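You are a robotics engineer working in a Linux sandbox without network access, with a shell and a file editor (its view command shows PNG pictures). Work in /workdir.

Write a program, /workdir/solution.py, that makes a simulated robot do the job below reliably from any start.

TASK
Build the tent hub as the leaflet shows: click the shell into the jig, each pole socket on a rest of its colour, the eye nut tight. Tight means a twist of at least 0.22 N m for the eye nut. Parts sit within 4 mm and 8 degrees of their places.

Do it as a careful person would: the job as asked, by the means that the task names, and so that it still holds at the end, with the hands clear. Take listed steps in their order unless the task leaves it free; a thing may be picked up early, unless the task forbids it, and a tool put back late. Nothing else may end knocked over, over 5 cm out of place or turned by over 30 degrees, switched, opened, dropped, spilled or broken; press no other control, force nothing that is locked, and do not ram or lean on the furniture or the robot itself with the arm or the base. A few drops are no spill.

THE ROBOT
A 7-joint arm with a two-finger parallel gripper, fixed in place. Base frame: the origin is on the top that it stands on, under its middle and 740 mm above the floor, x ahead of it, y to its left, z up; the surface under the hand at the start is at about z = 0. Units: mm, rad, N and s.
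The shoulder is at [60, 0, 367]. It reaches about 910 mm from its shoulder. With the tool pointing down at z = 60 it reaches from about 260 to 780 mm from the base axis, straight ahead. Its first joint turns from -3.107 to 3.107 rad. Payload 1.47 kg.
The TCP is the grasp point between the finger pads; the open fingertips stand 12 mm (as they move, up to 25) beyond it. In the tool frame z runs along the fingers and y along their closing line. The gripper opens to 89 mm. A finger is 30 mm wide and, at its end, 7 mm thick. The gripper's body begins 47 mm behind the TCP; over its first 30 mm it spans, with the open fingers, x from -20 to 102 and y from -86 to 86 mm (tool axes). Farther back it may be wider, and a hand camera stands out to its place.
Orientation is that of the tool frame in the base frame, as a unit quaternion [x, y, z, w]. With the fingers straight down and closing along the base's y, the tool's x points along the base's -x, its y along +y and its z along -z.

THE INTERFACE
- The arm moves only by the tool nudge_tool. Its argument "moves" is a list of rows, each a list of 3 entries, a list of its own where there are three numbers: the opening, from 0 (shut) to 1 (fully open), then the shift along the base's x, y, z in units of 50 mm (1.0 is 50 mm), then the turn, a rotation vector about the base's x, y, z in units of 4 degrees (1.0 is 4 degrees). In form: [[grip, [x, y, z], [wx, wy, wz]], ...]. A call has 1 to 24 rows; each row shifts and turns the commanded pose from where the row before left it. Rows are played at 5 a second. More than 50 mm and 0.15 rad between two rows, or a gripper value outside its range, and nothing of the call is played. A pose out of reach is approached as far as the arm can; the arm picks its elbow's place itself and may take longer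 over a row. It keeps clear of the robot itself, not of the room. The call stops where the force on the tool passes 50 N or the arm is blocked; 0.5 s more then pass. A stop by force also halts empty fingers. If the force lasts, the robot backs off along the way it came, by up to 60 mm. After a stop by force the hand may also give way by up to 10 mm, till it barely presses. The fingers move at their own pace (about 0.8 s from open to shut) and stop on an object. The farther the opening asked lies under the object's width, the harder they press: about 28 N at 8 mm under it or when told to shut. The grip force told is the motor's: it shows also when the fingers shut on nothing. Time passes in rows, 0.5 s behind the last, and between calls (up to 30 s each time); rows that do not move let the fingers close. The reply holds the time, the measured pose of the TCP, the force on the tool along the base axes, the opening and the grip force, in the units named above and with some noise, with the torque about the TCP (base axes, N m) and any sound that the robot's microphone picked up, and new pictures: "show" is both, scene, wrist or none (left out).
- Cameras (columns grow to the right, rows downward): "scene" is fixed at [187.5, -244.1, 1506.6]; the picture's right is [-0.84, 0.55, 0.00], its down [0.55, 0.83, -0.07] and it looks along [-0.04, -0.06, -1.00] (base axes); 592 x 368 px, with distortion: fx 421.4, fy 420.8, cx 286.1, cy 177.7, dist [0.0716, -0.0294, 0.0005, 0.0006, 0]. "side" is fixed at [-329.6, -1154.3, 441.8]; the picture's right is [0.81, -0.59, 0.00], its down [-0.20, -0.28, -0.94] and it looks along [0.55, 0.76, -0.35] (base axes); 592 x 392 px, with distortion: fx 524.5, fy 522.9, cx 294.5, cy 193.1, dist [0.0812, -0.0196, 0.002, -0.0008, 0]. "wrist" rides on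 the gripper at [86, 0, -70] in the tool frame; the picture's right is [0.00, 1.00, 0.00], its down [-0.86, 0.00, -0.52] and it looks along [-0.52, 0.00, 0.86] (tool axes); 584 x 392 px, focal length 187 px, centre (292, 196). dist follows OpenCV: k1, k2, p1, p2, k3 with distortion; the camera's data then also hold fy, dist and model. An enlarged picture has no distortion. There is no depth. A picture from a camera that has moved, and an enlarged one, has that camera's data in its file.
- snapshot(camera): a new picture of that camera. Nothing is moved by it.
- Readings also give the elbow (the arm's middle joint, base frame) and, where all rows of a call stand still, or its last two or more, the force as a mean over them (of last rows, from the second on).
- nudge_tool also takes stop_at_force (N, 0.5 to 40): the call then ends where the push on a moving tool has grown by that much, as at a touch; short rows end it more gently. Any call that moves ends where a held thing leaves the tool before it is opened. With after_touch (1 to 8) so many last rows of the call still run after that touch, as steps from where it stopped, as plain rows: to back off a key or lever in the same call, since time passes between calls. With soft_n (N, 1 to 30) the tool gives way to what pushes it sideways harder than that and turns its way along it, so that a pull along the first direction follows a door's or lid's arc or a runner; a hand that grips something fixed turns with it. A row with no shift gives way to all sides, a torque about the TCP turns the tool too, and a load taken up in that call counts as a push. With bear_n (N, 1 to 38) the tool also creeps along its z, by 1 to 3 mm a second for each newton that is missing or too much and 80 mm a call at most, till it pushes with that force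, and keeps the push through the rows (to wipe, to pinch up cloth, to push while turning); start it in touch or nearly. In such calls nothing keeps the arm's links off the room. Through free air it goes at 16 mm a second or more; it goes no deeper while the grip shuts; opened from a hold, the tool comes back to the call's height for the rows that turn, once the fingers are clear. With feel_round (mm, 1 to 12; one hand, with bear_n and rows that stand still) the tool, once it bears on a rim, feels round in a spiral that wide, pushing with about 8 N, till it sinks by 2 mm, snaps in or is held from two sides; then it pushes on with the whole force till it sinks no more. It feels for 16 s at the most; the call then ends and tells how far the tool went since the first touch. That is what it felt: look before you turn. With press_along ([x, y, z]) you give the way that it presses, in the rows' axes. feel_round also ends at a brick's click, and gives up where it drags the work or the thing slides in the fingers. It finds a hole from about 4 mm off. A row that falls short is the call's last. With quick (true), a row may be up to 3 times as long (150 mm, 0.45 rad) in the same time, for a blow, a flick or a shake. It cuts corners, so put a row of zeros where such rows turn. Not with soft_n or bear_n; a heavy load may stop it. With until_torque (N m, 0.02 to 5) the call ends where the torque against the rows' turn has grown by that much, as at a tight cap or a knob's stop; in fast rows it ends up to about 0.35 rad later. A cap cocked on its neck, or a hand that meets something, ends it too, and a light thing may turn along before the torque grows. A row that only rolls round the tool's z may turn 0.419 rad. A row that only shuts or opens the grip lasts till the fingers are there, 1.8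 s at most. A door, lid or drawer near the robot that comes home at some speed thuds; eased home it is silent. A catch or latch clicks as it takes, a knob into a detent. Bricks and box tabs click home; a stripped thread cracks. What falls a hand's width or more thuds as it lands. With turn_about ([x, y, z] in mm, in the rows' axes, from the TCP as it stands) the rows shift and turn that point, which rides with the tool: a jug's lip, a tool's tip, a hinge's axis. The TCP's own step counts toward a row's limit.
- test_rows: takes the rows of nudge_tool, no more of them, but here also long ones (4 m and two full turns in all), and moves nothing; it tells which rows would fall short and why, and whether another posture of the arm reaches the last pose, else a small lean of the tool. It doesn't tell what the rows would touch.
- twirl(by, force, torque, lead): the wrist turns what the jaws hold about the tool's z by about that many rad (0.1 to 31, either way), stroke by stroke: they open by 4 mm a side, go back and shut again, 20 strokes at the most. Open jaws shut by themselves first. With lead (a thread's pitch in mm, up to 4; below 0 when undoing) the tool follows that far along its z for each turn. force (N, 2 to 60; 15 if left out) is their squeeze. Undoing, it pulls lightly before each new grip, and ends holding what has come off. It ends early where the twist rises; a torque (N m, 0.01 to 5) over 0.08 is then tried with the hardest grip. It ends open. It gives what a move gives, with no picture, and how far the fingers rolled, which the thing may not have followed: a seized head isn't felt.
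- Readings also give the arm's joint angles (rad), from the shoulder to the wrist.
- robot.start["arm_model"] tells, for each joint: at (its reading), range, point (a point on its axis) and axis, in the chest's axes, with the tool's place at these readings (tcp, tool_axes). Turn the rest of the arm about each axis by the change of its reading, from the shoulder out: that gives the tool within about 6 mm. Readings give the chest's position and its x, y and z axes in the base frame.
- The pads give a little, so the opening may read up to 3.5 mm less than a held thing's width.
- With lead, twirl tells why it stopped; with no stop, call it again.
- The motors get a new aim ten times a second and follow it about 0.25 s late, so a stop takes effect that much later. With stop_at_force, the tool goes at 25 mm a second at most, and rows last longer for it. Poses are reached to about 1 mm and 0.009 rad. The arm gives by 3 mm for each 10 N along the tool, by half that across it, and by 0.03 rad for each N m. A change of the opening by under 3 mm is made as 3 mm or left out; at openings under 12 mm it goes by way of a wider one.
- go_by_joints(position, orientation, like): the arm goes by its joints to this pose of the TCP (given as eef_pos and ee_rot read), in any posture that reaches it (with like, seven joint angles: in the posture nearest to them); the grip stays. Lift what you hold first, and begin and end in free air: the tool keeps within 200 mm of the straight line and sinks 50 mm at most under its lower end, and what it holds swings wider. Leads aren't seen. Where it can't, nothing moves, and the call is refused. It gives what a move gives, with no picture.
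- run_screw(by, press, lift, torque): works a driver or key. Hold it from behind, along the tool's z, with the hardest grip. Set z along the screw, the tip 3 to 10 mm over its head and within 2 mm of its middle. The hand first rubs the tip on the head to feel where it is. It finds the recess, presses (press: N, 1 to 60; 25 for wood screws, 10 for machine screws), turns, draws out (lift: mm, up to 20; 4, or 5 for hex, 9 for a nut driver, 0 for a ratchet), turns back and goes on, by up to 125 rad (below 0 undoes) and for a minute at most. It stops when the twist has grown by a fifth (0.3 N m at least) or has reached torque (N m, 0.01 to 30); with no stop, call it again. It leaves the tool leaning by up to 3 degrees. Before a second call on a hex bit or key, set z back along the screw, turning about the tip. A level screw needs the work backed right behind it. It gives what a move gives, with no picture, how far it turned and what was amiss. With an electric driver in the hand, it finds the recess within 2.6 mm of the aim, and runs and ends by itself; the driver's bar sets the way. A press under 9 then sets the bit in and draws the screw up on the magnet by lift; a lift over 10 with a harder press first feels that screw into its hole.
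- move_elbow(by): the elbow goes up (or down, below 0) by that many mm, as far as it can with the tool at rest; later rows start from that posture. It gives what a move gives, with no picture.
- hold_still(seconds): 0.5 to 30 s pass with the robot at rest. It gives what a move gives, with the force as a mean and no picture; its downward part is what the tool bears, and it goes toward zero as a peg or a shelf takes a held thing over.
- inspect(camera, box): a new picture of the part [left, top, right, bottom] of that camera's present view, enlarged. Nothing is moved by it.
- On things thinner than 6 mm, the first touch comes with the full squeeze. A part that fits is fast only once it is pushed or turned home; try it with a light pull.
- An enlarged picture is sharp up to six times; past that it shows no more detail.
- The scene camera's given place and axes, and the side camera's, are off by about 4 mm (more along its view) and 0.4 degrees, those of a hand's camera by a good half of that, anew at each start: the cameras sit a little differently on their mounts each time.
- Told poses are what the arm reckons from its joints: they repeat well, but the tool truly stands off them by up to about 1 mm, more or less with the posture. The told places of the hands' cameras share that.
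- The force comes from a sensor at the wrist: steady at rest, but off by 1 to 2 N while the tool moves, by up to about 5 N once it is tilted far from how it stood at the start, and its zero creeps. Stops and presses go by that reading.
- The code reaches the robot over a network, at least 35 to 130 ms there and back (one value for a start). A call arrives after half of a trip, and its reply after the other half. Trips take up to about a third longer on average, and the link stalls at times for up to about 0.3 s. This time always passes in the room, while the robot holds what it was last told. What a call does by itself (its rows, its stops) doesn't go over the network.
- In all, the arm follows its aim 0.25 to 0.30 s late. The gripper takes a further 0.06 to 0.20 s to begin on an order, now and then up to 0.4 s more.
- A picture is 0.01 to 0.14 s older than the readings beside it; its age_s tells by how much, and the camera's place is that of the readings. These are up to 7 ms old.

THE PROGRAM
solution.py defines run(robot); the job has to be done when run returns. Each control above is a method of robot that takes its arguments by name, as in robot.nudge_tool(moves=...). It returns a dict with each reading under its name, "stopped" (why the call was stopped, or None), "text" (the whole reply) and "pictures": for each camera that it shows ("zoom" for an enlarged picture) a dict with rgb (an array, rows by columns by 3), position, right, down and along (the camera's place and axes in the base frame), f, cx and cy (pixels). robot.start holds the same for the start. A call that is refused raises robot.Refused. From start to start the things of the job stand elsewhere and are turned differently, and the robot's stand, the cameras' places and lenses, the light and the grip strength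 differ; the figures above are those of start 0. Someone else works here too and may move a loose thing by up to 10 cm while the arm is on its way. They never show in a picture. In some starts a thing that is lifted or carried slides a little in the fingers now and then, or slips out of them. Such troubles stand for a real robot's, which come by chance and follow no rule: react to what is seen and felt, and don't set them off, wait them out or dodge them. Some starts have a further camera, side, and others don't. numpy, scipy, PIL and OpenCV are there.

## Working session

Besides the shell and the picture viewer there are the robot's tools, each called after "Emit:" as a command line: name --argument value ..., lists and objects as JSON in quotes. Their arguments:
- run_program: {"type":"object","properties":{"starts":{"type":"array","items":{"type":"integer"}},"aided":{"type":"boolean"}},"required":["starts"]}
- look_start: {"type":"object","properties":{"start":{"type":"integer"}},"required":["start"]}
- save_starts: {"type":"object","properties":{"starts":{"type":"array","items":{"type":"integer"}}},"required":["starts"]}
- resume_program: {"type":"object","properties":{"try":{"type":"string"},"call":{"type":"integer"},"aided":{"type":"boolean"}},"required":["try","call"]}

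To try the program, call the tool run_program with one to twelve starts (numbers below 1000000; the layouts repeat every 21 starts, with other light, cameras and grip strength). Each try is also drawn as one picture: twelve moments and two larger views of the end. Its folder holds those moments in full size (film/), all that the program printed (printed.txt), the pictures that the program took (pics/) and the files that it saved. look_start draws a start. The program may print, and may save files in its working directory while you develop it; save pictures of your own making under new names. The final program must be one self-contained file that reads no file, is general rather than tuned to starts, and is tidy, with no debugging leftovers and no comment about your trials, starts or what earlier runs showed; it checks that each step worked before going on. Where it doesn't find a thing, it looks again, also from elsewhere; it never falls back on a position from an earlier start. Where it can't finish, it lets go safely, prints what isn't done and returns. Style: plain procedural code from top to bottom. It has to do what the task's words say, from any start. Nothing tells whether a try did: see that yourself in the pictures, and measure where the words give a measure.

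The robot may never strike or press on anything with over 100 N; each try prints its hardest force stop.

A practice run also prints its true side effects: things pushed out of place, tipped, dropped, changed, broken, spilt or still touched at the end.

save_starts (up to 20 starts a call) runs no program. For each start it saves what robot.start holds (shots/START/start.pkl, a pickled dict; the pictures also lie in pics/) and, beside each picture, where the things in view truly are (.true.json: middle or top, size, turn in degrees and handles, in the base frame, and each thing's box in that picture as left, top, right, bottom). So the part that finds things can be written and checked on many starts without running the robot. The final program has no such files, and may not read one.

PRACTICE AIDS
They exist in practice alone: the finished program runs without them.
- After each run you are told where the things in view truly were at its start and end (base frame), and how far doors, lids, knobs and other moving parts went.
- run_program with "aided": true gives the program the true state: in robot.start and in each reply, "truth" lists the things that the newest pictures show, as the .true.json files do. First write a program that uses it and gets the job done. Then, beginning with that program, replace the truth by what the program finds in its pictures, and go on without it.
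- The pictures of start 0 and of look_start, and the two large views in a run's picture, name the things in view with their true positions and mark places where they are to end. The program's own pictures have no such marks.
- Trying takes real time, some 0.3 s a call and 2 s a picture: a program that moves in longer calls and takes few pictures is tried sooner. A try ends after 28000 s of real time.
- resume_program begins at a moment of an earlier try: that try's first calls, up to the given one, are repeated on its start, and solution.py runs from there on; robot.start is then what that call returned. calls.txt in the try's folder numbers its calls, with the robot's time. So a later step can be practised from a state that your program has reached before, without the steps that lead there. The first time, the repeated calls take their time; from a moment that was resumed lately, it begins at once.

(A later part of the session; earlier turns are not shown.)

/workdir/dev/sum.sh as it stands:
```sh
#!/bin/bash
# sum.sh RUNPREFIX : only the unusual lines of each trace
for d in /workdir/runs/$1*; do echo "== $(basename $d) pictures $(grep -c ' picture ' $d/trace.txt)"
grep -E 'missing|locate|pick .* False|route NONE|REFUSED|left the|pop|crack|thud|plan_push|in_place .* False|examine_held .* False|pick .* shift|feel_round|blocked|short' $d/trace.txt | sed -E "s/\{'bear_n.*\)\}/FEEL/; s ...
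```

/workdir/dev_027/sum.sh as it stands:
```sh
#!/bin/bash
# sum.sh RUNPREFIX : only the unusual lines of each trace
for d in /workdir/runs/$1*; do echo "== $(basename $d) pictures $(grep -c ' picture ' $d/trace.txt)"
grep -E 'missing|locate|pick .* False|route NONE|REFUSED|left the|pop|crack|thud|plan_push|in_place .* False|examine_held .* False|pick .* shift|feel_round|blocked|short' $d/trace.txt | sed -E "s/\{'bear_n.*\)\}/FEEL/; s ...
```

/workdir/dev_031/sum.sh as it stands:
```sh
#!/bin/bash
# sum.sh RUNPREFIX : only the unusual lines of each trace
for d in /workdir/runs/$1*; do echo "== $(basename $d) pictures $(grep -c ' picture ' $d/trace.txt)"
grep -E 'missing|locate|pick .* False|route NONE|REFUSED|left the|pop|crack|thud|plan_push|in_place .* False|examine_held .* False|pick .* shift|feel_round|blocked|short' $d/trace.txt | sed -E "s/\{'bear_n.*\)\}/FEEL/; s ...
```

```bash
cd /workdir; N=12 W=130 dev/sum.sh 037; n=$(grep -n 'plan_pick eye nut' runs/037_start38/trace.txt | head -1 | cut -d: -f1); sed -n "$((n)),$((n+44))p" runs/037_start38/trace.txt | sed 's/mean force.*//' | cut -c1-190
```

```text
== 037_start26 pictures 82
5 go_by_joints REFUSED it found no way there; nothing moved
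9 nudge 3  t31 [ 249.9 -179.4  149.8] F [0.2, 0.0, -0.1] T -0.01 w 88.8 0.0   out of reach, approached as far as the arm can: row 
  > survey missing [] (64.3s)
52 nudge 2 FEEL t160 [ 243.9 -171.7   65. ] F [0.3, -1.0, 1.8] T -0.01 w 13.7 27.8  stopped in row 2: it sank and bears again, or 
  > plan_pick blue socket seat cost inf False op None
  > pick blue socket seat False
  > plan_pick blue socket seat cost inf False op None
  > pick blue socket seat False
  > locate blue socket mark 0.01 [362.5  58.3  14.8] tilt 86.0 yaw -123.6
  > plan_pick blue socket seat cost inf False op None
  > plan_pick blue socket shift cost inf False op None
  > plan_pick blue socket shift cost 10.0 [340.1  24.6  40.5] tilt 35.0 yaw 56.4 op 29.8
== 037_start32 pictures 68
  > survey missing [] (37.8s)
  > pick shell seat False
  > locate shell mark 0.16 [ 662.7 -308.1    0.1] tilt 0.2 yaw 45.2 (43.7s)
48 go_by   t152 [496.6 -68.3 123.9] F [-0.5, 1.3, -1.9] T -0.03 w 0.0 20.6 [-0.2   0.29  0.04  2.35 -0.02  0.5   1.42] DROP
  > locate shell mark 0.19 [590.8 -95.6   2.1] tilt 7.0 yaw 56.9 (41.6s)
266 go_by   t542 [ 428.9 -301.7   91.5] F [0.4, -0.5, -0.6] T -0.02 w 0.0 22.8 [-0.85  0.43  0.14  2.29 -0.09  0.34 -0.24] DROP
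  > locate eye nut mark 0.00 [ 402.8 -292.6   14.8] tilt 78.1 yaw -160.0 (16.4s)
425 nudge 2  t915 [452.4 -42.4 107.6] F [0.1, 0.2, -0.4] T -0.02 w 13.3 0.1  stopped in row 2: DROP
== 037_start36 pictures 75
  > survey missing [] (86.8s)
  > pick shell seat False
  > locate shell mark 0.18 [ 451.7 -373.4    0.1] tilt 0.3 yaw 24.2 (45.9s)
197 go_by_joints REFUSED it found no way there; nothing moved
== 037_start37 pictures 57
  > survey missing [] (42.3s)
220 nudge 2 FEEL t424 [ 519.5 -112.4   83.9] F [0.1, 0.6, 1.0] T -0.03 w 30.0 27.8  stopped in row 2: it sank and bears again, or 
== 037_start38 pictures 168
  > survey missing [] (52.1s)
  > pick shell seat False
  > locate shell mark 0.09 [ 584.6 -291.8    0. ] tilt 0.1 yaw 45.9 (42.7s)
276 nudge 5 {'stop_at_force': 8} t521 [ 382.6 -348.3   50.1] F [-0.9, 0.4, 2.0] T -0.06 w 8.3 27.4  stopped in row 5: DROP
278 nudge 1  t526 [ 391.  -326.7  220.6] F [-0.2, 0.0, 0.4] T -0.01 w 88.7 0.0   mean force: [-0.27, 0.09, 0.39] | heard: thud
280 go_by   t529 [ 391.4 -326.5  220.5] F [-0.4, 0.2, 0.5] T 0.0 w 88.7 0.0 [-0.74  0.13 -0.03  2.21  0.01  0.8   0.  ]  heard: th
  > locate eye nut mark -0.29 [ 458.5 -253.8   29.4] tilt 62.6 yaw 102.8 (16.1s)
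  > survey missing ['eye nut'] (73.6s)
  > locate eye nut mark -0.27 [ 484.8 -243.3   43.9] tilt 55.1 yaw -104.5 (13.4s)
  > survey missing ['eye nut'] (56.5s)
  > locate eye nut mark -0.27 [ 429.5 -205.6   41.2] tilt 58.8 yaw -133.9 (14.1s)
  > survey missing ['eye nut'] (66.6s)
== 037_start39 pictures 40
  > survey missing [] (42.5s)
43 nudge 2 FEEL t138 [301.3 288.5  64.6] F [3.9, 3.3, 4.7] T -0.01 w 13.7 27.8   mean force: [0.25, -0.53, 6.18] | the tool went s
69 nudge 2 FEEL t190 [300.2 289.4  57.5] F [-0.2, 2.0, 9.8] T 0.01 w 35.9 8.3   mean force: [0.26, 0.29, 6.99] | the tool went sin
  > plan_pick blue socket seat cost inf False op None
  > plan_pick blue socket shift cost inf False op None
  > plan_push blue socket ('[158.3 307.6  38.6] tilt 0.0 yaw 7.5', array([166., 249.,  39.]))
  > plan_pick blue socket seat cost inf False op None
  > plan_pick blue socket shift cost 18.6 [189.9 156.8  33.8] tilt 43.0 yaw -83.3 op 24.3
  > plan_pick blue socket shift cost 14.2 [193.2 148.8  32.8] tilt 42.2 yaw -75.7 op 24.3
  > pick blue socket shift True
189 nudge 5  t406 [194.9 149.1 150.8] F [-0.1, 0.4, -0.2] T 0.01 w 25.9 0.0   out of reach, approached as far as the arm can: row 
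== 037_start40 pictures 42
  > survey missing [] (95.8s)
93 nudge 2 FEEL t237 [381.8 -42.6  57.4] F [0.7, 1.0, 0.2] T 0.0 w 36.0 9.2  stopped in row 2: it sank and bears again, or is held
  > plan_pick red socket shift cost 9.1 [ 193.3 -111.    31.3] tilt 42.0 yaw -80.3 op 29.8
  > plan_pick red socket shift cost 7.5 [ 193.7 -112.8   31.3] tilt 42.0 yaw -80.0 op 29.8
  > pick red socket shift True
== 037_start51 pictures 65
  > route NONE
  > survey missing [] (51.7s)
  > plan_pick blue socket seat cost inf False op None
  > plan_pick blue socket shift cost inf False op None
  > plan_push blue socket ('[470.7  31.6  27.8] tilt 0.0 yaw 48.3', array([425., -20.,  28.]))
  > plan_pick eye nut stand cost inf False op None
  > plan_pick eye nut shift cost 3.4 [726.7 -93.5  25.8] tilt 0.0 yaw -45.6 op 50.8
  > plan_pick eye nut shift cost 1.9 [727.6 -91.3  25.8] tilt 0.0 yaw -64.7 op 50.8
  > pick eye nut shift True
469 nudge 2  t917 [ 523.5 -113.5  108.5] F [0.2, -0.2, -0.5] T 0.01 w 13.3 0.1  stopped in row 2: DROP
  > plan_pick eye nut stand cost 13.1 [ 385.3 -226.8   30.3] tilt 28.0 yaw 84.4 op 50.8 (3.4s)
CHECKPOINT handle eye nut call 261
  > plan_pick eye nut stand cost 13.1 [ 385.3 -226.8   30.3] tilt 28.0 yaw 84.4 op 50.8 (3.6s)
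262 go_by   t496 [ 441.8 -161.1  114.1] F [0.0, 0.4, 0.4] T 0.01 w 37.6 0.0 [ 0.31  0.32 -0.62  2.44 -0.08  0.46 -0.05]  
263 go_by   t499 [ 386.  -227.    88.5] F [0.0, 0.3, 0.3] T -0.01 w 37.6 0.0 [ 0.64  0.58 -0.98  2.63 -0.09  0.09 -1.62]  
264 nudge 1  t500 [ 386.3 -227.1   88.5] F [-0.1, 0.4, 0.2] T 0.01 w 50.8 0.0   
265 picture 67 wrist zoom 2.6
  > refit eye nut q 0.55 [ 373.8 -257.2   15. ] tilt 76.0 yaw 62.6 moved [-8.2  2.  -0.1] (0.7s)
  > plan_pick eye nut stand cost 13.7 [ 388.6 -228.1   30.2] tilt 28.0 yaw 72.6 op 50.8 (3.0s)
266 nudge 2  t505 [ 390.  -227.9   88.6] F [-0.2, 0.6, 0.4] T 0.02 w 50.8 0.0   
267 nudge 4 {'stop_at_force': 6} t507 [ 390.  -228.2   50.2] F [0.0, 0.1, 0.5] T 0.0 w 50.8 0.1   
268 nudge 7 {'stop_at_force': 5} t509 [ 390.  -228.1   31.4] F [0.0, 0.2, 0.6] T 0.01 w 50.8 0.0   
269 nudge 1  t510 [ 390.  -228.    31.4] F [0.1, 0.1, 0.6] T 0.01 w 38.4 27.4   
270 nudge 4  t511 [ 389.4 -228.3   65.6] F [0.1, 0.4, -0.4] T 0.0 w 38.4 27.5   
  > pick eye nut stand True (7.6s)
271 go_by   t514 [ 380.5 -296.1   75.5] F [-0.2, 0.5, 0.1] T 0.04 w 38.4 27.6 [-0.11  0.67 -0.54  2.02  0.08  0.89 -1.91]  
272 go_by   t516 [ 397.2 -286.1   84.2] F [-0.4, 0.3, 0.1] T -0.03 w 38.4 27.7 [-0.79  0.79 -0.04  1.66  0.26  1.35 -2.2 ]  
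273 go_by   t517 [ 383.6 -348.    93.6] F [-0.4, -0.2, -0.2] T -0.04 w 38.4 28.5 [-1.48  1.05  0.4   1.5   0.44  1.47 -2.69]  
274 picture 68 wrist zoom 4.3
  > examine_held eye nut True [-22.5  -5.6  30. ] change [-1.3 -0.1  0.6] turn [-0.  -0.1 -0.1] q [0.62 0.67 0.68 0.67] (0.2s)
275 nudge 1  t518 [ 382.8 -347.6   94.6] F [-0.5, -0.1, 0.0] T -0.07 w 38.4 28.2   
276 nudge 5 {'stop_at_force': 8} t521 [ 382.6 -348.3   50.1] F [-0.9, 0.4, 2.0] T -0.06 w 8.3 27.4  stopped in row 5: the held thing left the tool; the commande 
  > set_down left 13.3 part [ 387.7 -332.2   15.8] tilt 12.0 yaw 160.1 target [ 387.8 -332.1    2.5] tilt 12.0 yaw 160.0 (0.0s)
277 go_by   t524 [ 390.  -326.9  220.2] F [-0.1, 0.0, -0.4] T -0.01 w 8.0 27.6 [-0.78  0.13 -0.    2.22  0.01  0.8  -1.76]  
278 nudge 1  t526 [ 391.  -326.7  220.6] F [-0.2, 0.0, 0.4] T -0.01 w 88.7 0.0   
279 picture 69 wrist zoom 2.1
280 go_by   t529 [ 391.4 -326.5  220.5] F [-0.4, 0.2, 0.5] T 0.0 w 88.7 0.0 [-0.74  0.13 -0.03  2.21  0.01  0.8   0.  ]  heard: thud, thud
281 nudge 1  t530 [ 391.4 -326.5  220.3] F [-0.3, 0.1, 0.5] T 0.0 w 88.7 0.1   
282 picture 70 wrist zoom 2.1
283 go_by   t533 [ 390.1 -326.8  220.5] F [-0.2, 0.2, 0.5] T 0.0 w 88.7 0.1 [-0.73  0.13 -0.05  2.22  0.01  0.8   1.74]  
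284 nudge 1  t534 [ 390.1 -326.8  220.6] F [-0.3, 0.1, 0.7] T 0.0 w 88.7 0.1   
285 picture 71 wrist zoom 2.1
  > locate eye nut mark -0.29 [ 458.5 -253.8   29.4] tilt 62.6 yaw 102.8 (16.1s)
286 go_by   t553 [360.4 112.5 361. ] F [0.0, 0.3, 0.6] T 0.01 w 88.7 0.1 [ 0.34 -0.39  0.01  2.3   0.    1.4  -0.01]  
287 picture 72 wrist zoom 3.1
  > adopt  best left: [(-0.18, 'eye nut', array([104., -94.,  15.])), (-0.21, 'eye nut', array([104., -78.,  15.]))] (0.0s)
288 picture 73 wrist zoom 2.2
  > adopt  best left: [(-0.18, 'eye nut', array([104., -94.,  15.])), (-0.19, 'eye nut', array([440., -15.,  15.]))] (0.0s)
289 picture 74 wrist zoom 3.5
  > adopt  best left: [(-0.17, 'eye nut', array([105., -82.,  15.])), (-0.18, 'eye nut', array([104., -94.,  15.]))] (0.0s)
290 picture 75 wrist zoom 2.6
  > adopt  best left: [(-0.17, 'eye nut', array([105., -82.,  15.])), (-0.18, 'eye nut', array([104., -94.,  15.]))] (0.0s)
291 go_by   t566 [ 523.4 -114.3  360.1] F [-0.1, 0.4, 0.5] T 0.0 w 88.7 0.1 [-0.17  0.   -0.08  1.94  0.    1.2  -0.01]  
292 picture 76 wrist zoom 2.9
  > adopt  best left: [(-0.17, 'eye nut', array([105., -82.,  15.])), (-0.18, 'eye nut', array([104., -94.,  15.]))] (0.0s)
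```

```bash
cd /workdir; for s in 40 39; do n=$(grep -n 'pick .* shift True' runs/037_start$s/trace.txt | tail -1 | cut -d: -f1); sed -n "$((n-9)),$((n+24))p" runs/037_start$s/trace.txt | sed 's/mean force.*//' | cut -c1-200; echo; done
```

```text
  > refit blue socket q 0.48 [181.5  -9.2   9. ] tilt 90.0 yaw 131.9 moved [ 0.4 -0.5 -0. ] (0.0s)
  > refit blue socket q 0.35 [261.9 233.8   9. ] tilt 89.9 yaw 113.0 moved [ 1.2 -3.8 -0. ] (0.0s)
  > refit blue socket q 0.57 [302.9 318.4   9. ] tilt 89.9 yaw -5.6 moved [-0.3  1.5 -0. ] (0.0s)
  > plan_pick red socket shift cost 7.5 [ 193.7 -112.8   31.3] tilt 42.0 yaw -80.0 op 29.8 (0.9s)
117 nudge 1  t282 [ 194.2 -111.9   89.1] F [0.7, -0.9, -0.3] T 0.07 w 29.6 0.2   
118 nudge 4 {'stop_at_force': 6} t284 [ 193.6 -111.7   51.3] F [0.7, -0.7, -0.5] T 0.08 w 29.6 0.1   
119 nudge 7 {'stop_at_force': 5} t286 [ 193.9 -111.9   31.3] F [0.5, -0.8, 0.3] T 0.06 w 29.6 0.1   
120 nudge 1  t287 [ 193.9 -112.3   31.3] F [0.6, -0.9, 0.2] T 0.06 w 17.9 27.9   
121 nudge 4  t289 [ 193.7 -111.3   66.1] F [0.7, -0.5, -0.7] T 0.08 w 17.9 28.2   
  > pick red socket shift True (3.2s)
122 nudge 14 {'stop_at_force': 4} t292 [ 193.4 -111.8   31.1] F [0.5, -0.5, 1.3] T 0.06 w 17.9 27.8  stopped in row 10: the force on the tool changed by as much  
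123 nudge 1  t293 [ 193.4 -111.8   31. ] F [0.5, -0.7, -0.2] T 0.06 w 25.9 0.1   
124 nudge 5  t294 [ 193.3 -111.5   88.9] F [0.5, -0.3, -1.0] T 0.06 w 25.9 0.1   
125 nudge 5  t296 [ 193.7 -111.6  220. ] F [0.6, -0.5, -0.4] T 0.07 w 25.9 0.1   

180 picture 39 wrist zoom 2.8
  > refit blue socket q 0.66 [174.8 196.4   9. ] tilt 90.0 yaw -71.2 moved [ 2.8 -8.1  0. ] (0.5s)
  > refit socket rest q 0.39 [ 13.8 278.8  -0. ] tilt 0.0 yaw -2.2 moved [ 0.3 -0.7 -0. ] (0.6s)
  > plan_pick blue socket shift cost 14.2 [193.2 148.8  32.8] tilt 42.2 yaw -75.7 op 24.3 (1.0s)
181 nudge 1  t392 [195.  148.1  90.5] F [-0.1, 0.5, -0.2] T 0.0 w 24.1 0.1   
182 nudge 4 {'stop_at_force': 6} t394 [195.3 149.   53.2] F [0.0, 0.4, 0.0] T 0.01 w 24.1 0.1   
183 nudge 7 {'stop_at_force': 5} t396 [194.8 149.   31.7] F [0.0, 0.4, 0.0] T 0.02 w 24.1 0.0   
184 nudge 1  t397 [194.9 149.   31.8] F [0.2, 0.4, 0.5] T 0.03 w 18.1 28.1   
185 nudge 4  t399 [194.5 148.9  67.2] F [0.0, 0.5, -0.5] T 0.03 w 18.1 28.0   
  > pick blue socket shift True (3.2s)
186 nudge 14 {'stop_at_force': 4} t402 [194.3 148.7  31.9] F [0.0, 0.5, 1.1] T 0.01 w 18.1 27.9  stopped in row 9: the force on the tool changed by as much a 
187 nudge 1  t403 [194.3 148.7  31.9] F [0.1, 0.4, 0.0] T 0.02 w 25.9 0.0   
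188 nudge 5  t404 [193.9 148.6  90. ] F [0.0, 0.2, -0.2] T 0.01 w 25.9 0.1   
189 nudge 5  t406 [194.9 149.1 150.8] F [-0.1, 0.4, -0.2] T 0.01 w 25.9 0.0   out of reach, approached as far as the arm can: row 3 (row 3: the arm would meet the robot's body; short by 17.0 mm and 0.
```

```bash
cd /workdir; ls; wc -l dev/p*.py; cat dev/build.sh
```

```text
dev
dev_027
dev_031
pics
runs
shots
solution.py
start0
  157 dev/p1_geom.py
   97 dev/p2_shapes.py
  221 dev/p3_vision.py
  366 dev/p4_plan.py
   99 dev/p5_move.py
  293 dev/p6_find.py
  363 dev/p7_task.py
   28 dev/p8_run.py
 1624 total
#!/bin/bash
# build.sh [extra files...] : core parts + extras
cd /workdir/dev; cat p1_geom.py p2_shapes.py p3_vision.py p4_plan.py p5_move.py p6_find.py p7_task.py "$@" > ../solution.py; python3 -c "import ast;ast.parse(open('/workdir/solution.py').read())"
```

```bash
cd /workdir/dev; cat p1_geom.py p2_shapes.py
```

```text
from itertools import product

import cv2
import numpy as np
from scipy.ndimage import map_coordinates
from scipy.spatial import ConvexHull
from scipy.spatial.transform import Rotation

X, Y, Z = np.eye(3)
DEG = np.pi / 180


# ---------------------------------------------------------------- poses (4 x 4, mm)

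def frame(place=(0, 0, 0), turn=(0, 0, 0)):
    pose = np.eye(4)
    pose[:3, :3] = Rotation.from_rotvec(turn).as_matrix()
    pose[:3, 3] = place
    return pose


def inv(pose):
    return np.linalg.inv(pose)


def put(pose, points):
    return np.asarray(points, float) @ pose[:3, :3].T + pose[:3, 3]


def unit(v):
    return v / (np.linalg.norm(v, axis=-1, keepdims=True) + 1e-12)


def moved(pose, shift=(0, 0, 0), turn=(0, 0, 0)):
    """The pose shifted, and turned about its own origin, along the base axes."""
    result = frame(pose[:3, 3] + shift, turn)
    result[:3, :3] = result[:3, :3] @ pose[:3, :3]
    return result


def gap(start, end):
    """The shift and the rotation vector from one pose to another."""
    return end[:3, 3] - start[:3, 3], Rotation.from_matrix(end[:3, :3] @ start[:3, :3].T).as_rotvec()


def heading(v):
    return np.arctan2(v[1], v[0])


def around(angle):
    angle = np.asarray(angle, float)
    return np.stack([np.cos(angle), np.sin(angle), 0 * angle], -1)


# ---------------------------------------------------------------- shapes: lists of convex solids

def solid(points, **curves):
    hull = ConvexHull(points)
    return dict(faces=np.unique(hull.equations.round(5), axis=0), corners=hull.points[hull.vertices], **curves)


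def block(points):
    hull = ConvexHull(points)
    lines = [hull.points[np.intersect1d(hull.simplices[i], hull.simplices[j])]
             for i, others in enumerate(hull.neighbors) for j in others
             if i < j and hull.equations[i, :3] @ hull.equations[j, :3] < 0.9]
    return solid(points, lines=lines)


def box(xs, ys, zs, pose=np.eye(4)):
    return block(put(pose, [(x, y, z) for x in xs for y in ys for z in zs]))


def prism(half, zs, angle):
    """An upright prism, mirrored about its x axis and turned by the angle."""
    return block(put(frame(turn=angle * Z), [(x, s * y, z) for x, y in half for s in (-1, 1) for z in zs]))


def tube(radius, low, high, hole=0):
    rim = radius * around(np.arange(24) * 15 * DEG)
    rims = [(r, z) for r in (radius, hole) if r for z in (low, high)]
    return solid(np.vstack([rim + low * Z, rim + high * Z]), rims=rims, side=(radius, low, high))


def ball(radius, z):
    points = [np.cos(a) * around(b) + np.sin(a) * Z for a in np.arange(-75, 76, 30) * DEG for b in np.arange(8) * 45 * DEG]
    return solid(radius * np.array(points) + z * Z, ball=(radius, z))


def hoop(radius, wire, z):
    rim = (radius + wire) * around(np.arange(12) * 30 * DEG)[:, [0, 2, 1]] + z * Z
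    return solid(np.vstack([rim - wire * Y, rim + wire * Y]), hoop=(radius, wire, z))


def depth(shape, points):
    """How far the points lie outside the shape (below 0: inside)."""
    return np.min([(points @ s['faces'][:, :3].T + s['faces'][:, 3]).max(-1) for s in shape], axis=0)


def hidden(shape, points, eye):
    """Which points the shape hides from the eye."""
    result = np.zeros(len(points), bool)
    for s in shape:
        if 'hoop' in s:
            continue
        near = points @ s['faces'][:, :3].T + s['faces'][:, 3] + 0.15
        rate = (eye - points) @ s['faces'][:, :3].T + 1e-9
        cross = -near / rate
        result |= np.where(rate < 0, cross, 0).max(1).clip(0) < np.where(rate > 0, cross, 1).min(1).clip(None, 1)
    return result


def outline(shape, eye, step):
    """Points and directions along the edges and contours that the eye sees, in the shape's axes."""
    points, ways = [], []

    def line(a, b):
        count = int(np.linalg.norm(b - a) / step)
        points.append(a + np.outer((np.arange(count) + 0.5) / max(count, 1), b - a))
        ways.append(np.tile(unit(b - a), (count, 1)))

    def circle(radius, u, v):
        angles = np.linspace(0, 2 * np.pi, max(8, int(2 * np.pi * radius / step)), endpoint=False)[:, None]
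        return radius * (np.cos(angles) * u + np.sin(angles) * v), np.cos(angles) * v - np.sin(angles) * u

    for s in shape:
        for a, b in s.get('lines', []):
            line(a, b)
        for radius, z in s.get('rims', []):
            rim, way = circle(radius, X, Y)
            points.append(rim + z * Z)
            ways.append(way)
        for centre, u, v in s.get('ovals', []):
            rim, way = circle(np.linalg.norm(u), unit(u), v / np.linalg.norm(u))
            points.append(rim + centre)
            ways.append(unit(way))
        if 'side' in s and np.hypot(*eye[:2]) > 1.5 * s['side'][0]:
            radius, low, high = s['side']
            for sign in (-1, 1):
                foot = radius * around(heading(eye) + sign * np.arccos(radius / np.hypot(*eye[:2])))
                line(foot + low * Z, foot + high * Z)
        if 'ball' in s:
            radius, z = s['ball']
            sight = unit(eye - z * Z)
            u = unit(np.cross(sight, Z))
            rim, way = circle(radius, u, np.cross(sight, u))
            points.append(rim + z * Z)
            ways.append(way)
        if 'hoop' in s:
            radius, wire, z = s['hoop']
            rim, way = circle(radius, X, Z)
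            for sign in (-1, 1):
                points.append(rim + z * Z + sign * wire * unit(np.cross(way, eye - rim - z * Z)))
                ways.append(way)
    points, ways = np.vstack(points), np.vstack(ways)
    seen = ~hidden(shape, points, eye)
    return points[seen], ways[seen]


# ---------------------------------------------------------------- the things of the job

SIXTHS = np.arange(6) * 60 * DEG


def jig_shape():
    rim = 124 * around((np.arange(24) + 0.5) * 15 * DEG)
    shape = [block(np.vstack([rim, rim + 12 * Z]))]
    recess = 17.9 * around((np.arange(7) + 0.5) * 60 * DEG) + 12 * Z
    shape[0]['lines'] += [recess[i:i + 2] for i in range(6)]
    prong = [(15.4, 16.3), (9.8, 16.3), (9.8, 24), (12.4, 28.4), (15.4, 28.4)]
    for angle in SIXTHS:
        turn = frame(turn=angle * Z)
        shape.append(box((98.3, 110.2), (-15.4, 15.4), (12, 16.3), turn))
        shape += [block(put(turn, [(x, side * y, z) for x in (98.3, 110.2) for y, z in prong])) for side in (-1, 1)]
    return shape


def shell_shape():
    shape = [tube(17, 0, 10), tube(47.6, 10, 14), tube(6.9, 14, 49.5), tube(4, 49.5, 65.5)]
    for angle in SIXTHS + 30 * DEG:
        shape.append(prism([(35.9, 14), (43.8, 18.5), (47.2, 6.6)], (14, 32), angle))
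        shape.append(prism([(19.8, 0), (35.6, 9.1)], (14, 29.2), angle))
    return shape


def leaflet_shape():
    """The leaning panel with its round drawings, its prop, and the wall behind it."""
    lean = frame(2 * Z, -29.7 * DEG * X)
    panel = box((-210.5, 210.5), (0, 3), (0, 304), lean)
    panel['lines'] = [line for line in panel['lines'] if put(inv(lean), line)[:, 1].max() < 1]
    panel['ovals'] = [(put(lean, [x, 0, z]), wide * X, high * lean[:3, 2]) for x, z, wide, high in (
        (-151, 228, 45.5, 32.5), (-50.5, 219.5, 42.5, 30), (-50.5, 235, 16, 14), (50.5, 211, 27.5, 23),
        (151, 219.5, 42.5, 30), (-151.5, 127, 35.5, 25), (-101.5, 50, 51, 36.5), (101, 47.5, 34.5, 34.5))]
    return [panel, solid([(x, y, z) for x in (-210, 210) for y, z in ((8, 0), (193, 0), (150, 255))]),
            solid(list(product((-500, 500), (200, 300), (0, 700))))]


def board_shape():
    pegs = [box((x - 1.5, x + 1.5), (y - 3, y + 3), (8, 17))
            for y in (-17, 39) for nest in np.arange(-2.5, 3) * 41 for x in (nest - 11.2, nest + 11.2)]
    return [box((-122, 122), (-56, 56), (0, 8))] + pegs


def spots(radius, z):
    return radius * around(np.arange(12) * 30 * DEG + 0.2) + z * Z


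def model(shape, painted, size, repeat=0, lying=np.eye(4)):
    """A thing's shape, points that show its colour, its radius, the turn after which it looks
    the same (0: any), and its pose when it lies on the table at the origin."""
    return dict(shape=shape, painted=painted, size=size, repeat=repeat * DEG, lying=lying)


SOCKET = model([tube(8.7, -16.7, 49, 5.5), tube(5, -40.2, -16.7), ball(9, -40.2)],
               5 * around(np.arange(12) * 1.1) + np.outer(np.linspace(-10, 44, 12), Z), 49, 360, frame(9 * Z, 90 * DEG * Y))
MODELS = {
    'jig': model(jig_shape(), spots(80, 12), 124, 60),
    'leaflet': model(leaflet_shape(), np.zeros((0, 3)), 260, 360),
    'socket rest': model(board_shape(), np.array([(x, y, 8) for x in (-105, -35, 35, 105) for y in (-40, 0, 48)]), 134, 180),
    'shell': model(shell_shape(), spots(30, 25), 48, 60),
    'cover': model([tube(48.1, 0, 3.7), tube(19, 3.7, 17.2, 7.5)], spots(36, 4), 48),
    'buffer ring': model([tube(18, 0, 16.3, 7.5)], spots(13, 16), 18),
    'red socket': SOCKET,
    'blue socket': SOCKET,
    'washer': model([tube(14.9, 0, 7.7, 4.5)], spots(10, 8), 15),
    'eye nut': model([tube(12, 0, 15), hoop(15.4, 4, 32)], spots(15.4, 0)[:, [0, 2, 1]] + 32 * Z, 27, 360,
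                     frame([0, 25, 15], 104 * DEG * X)),
    'stand': model([box((-141, 137), (-130, 222), (68, 101)), tube(110, 0, 68), box((-10, 125), (-65, 65), (101, 400)),
                    box((-140, -60), (130, 210), (101, 1200))], np.zeros((0, 3)), 260),
}


def corners_of(name):
    return np.vstack([np.vstack([s['corners'], s['corners'].mean(0)]) for s in MODELS[name]['shape']])


def fingertip(width):
    """How far the fingertips stand beyond the TCP at this opening."""
    return np.sqrt(55 ** 2 - (width / 2 - 9) ** 2) - 29.7


def hand_shape(width):
    """The camera, the body, its plug, the flange, and three pieces for each finger."""
    tip, inner = fingertip(width), width / 2
    shape = [box((75, 108), (-14, 14), (-103, -66)),
             block([(s * x, t * y, z) for s in (-1, 1) for t in (-1, 1) for x, y, z in ((22, 52, -43), (39, 47, -150))]),
             box((-59, -30), (-16, 16), (-128, -84)), box((-42, 42), (-50, 50), (-200, -150))]
    for side in (-1, 1):
        shape += [box((-15.5, 15.5), (side * inner, side * (inner + 7)), (tip - 46, tip)),
                  box((-10, 10), (side * (inner + 7), side * (inner + 13)), (tip - 56, tip - 12)),
                  block([(x, side * y, z) for x in (-10, 10) for y, z in (
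                      (inner + 8, tip - 41), (inner + 18, tip - 43), (inner + 50, tip - 75), (inner + 5, tip - 70),
                      (50, -100))])]
    return shape
```

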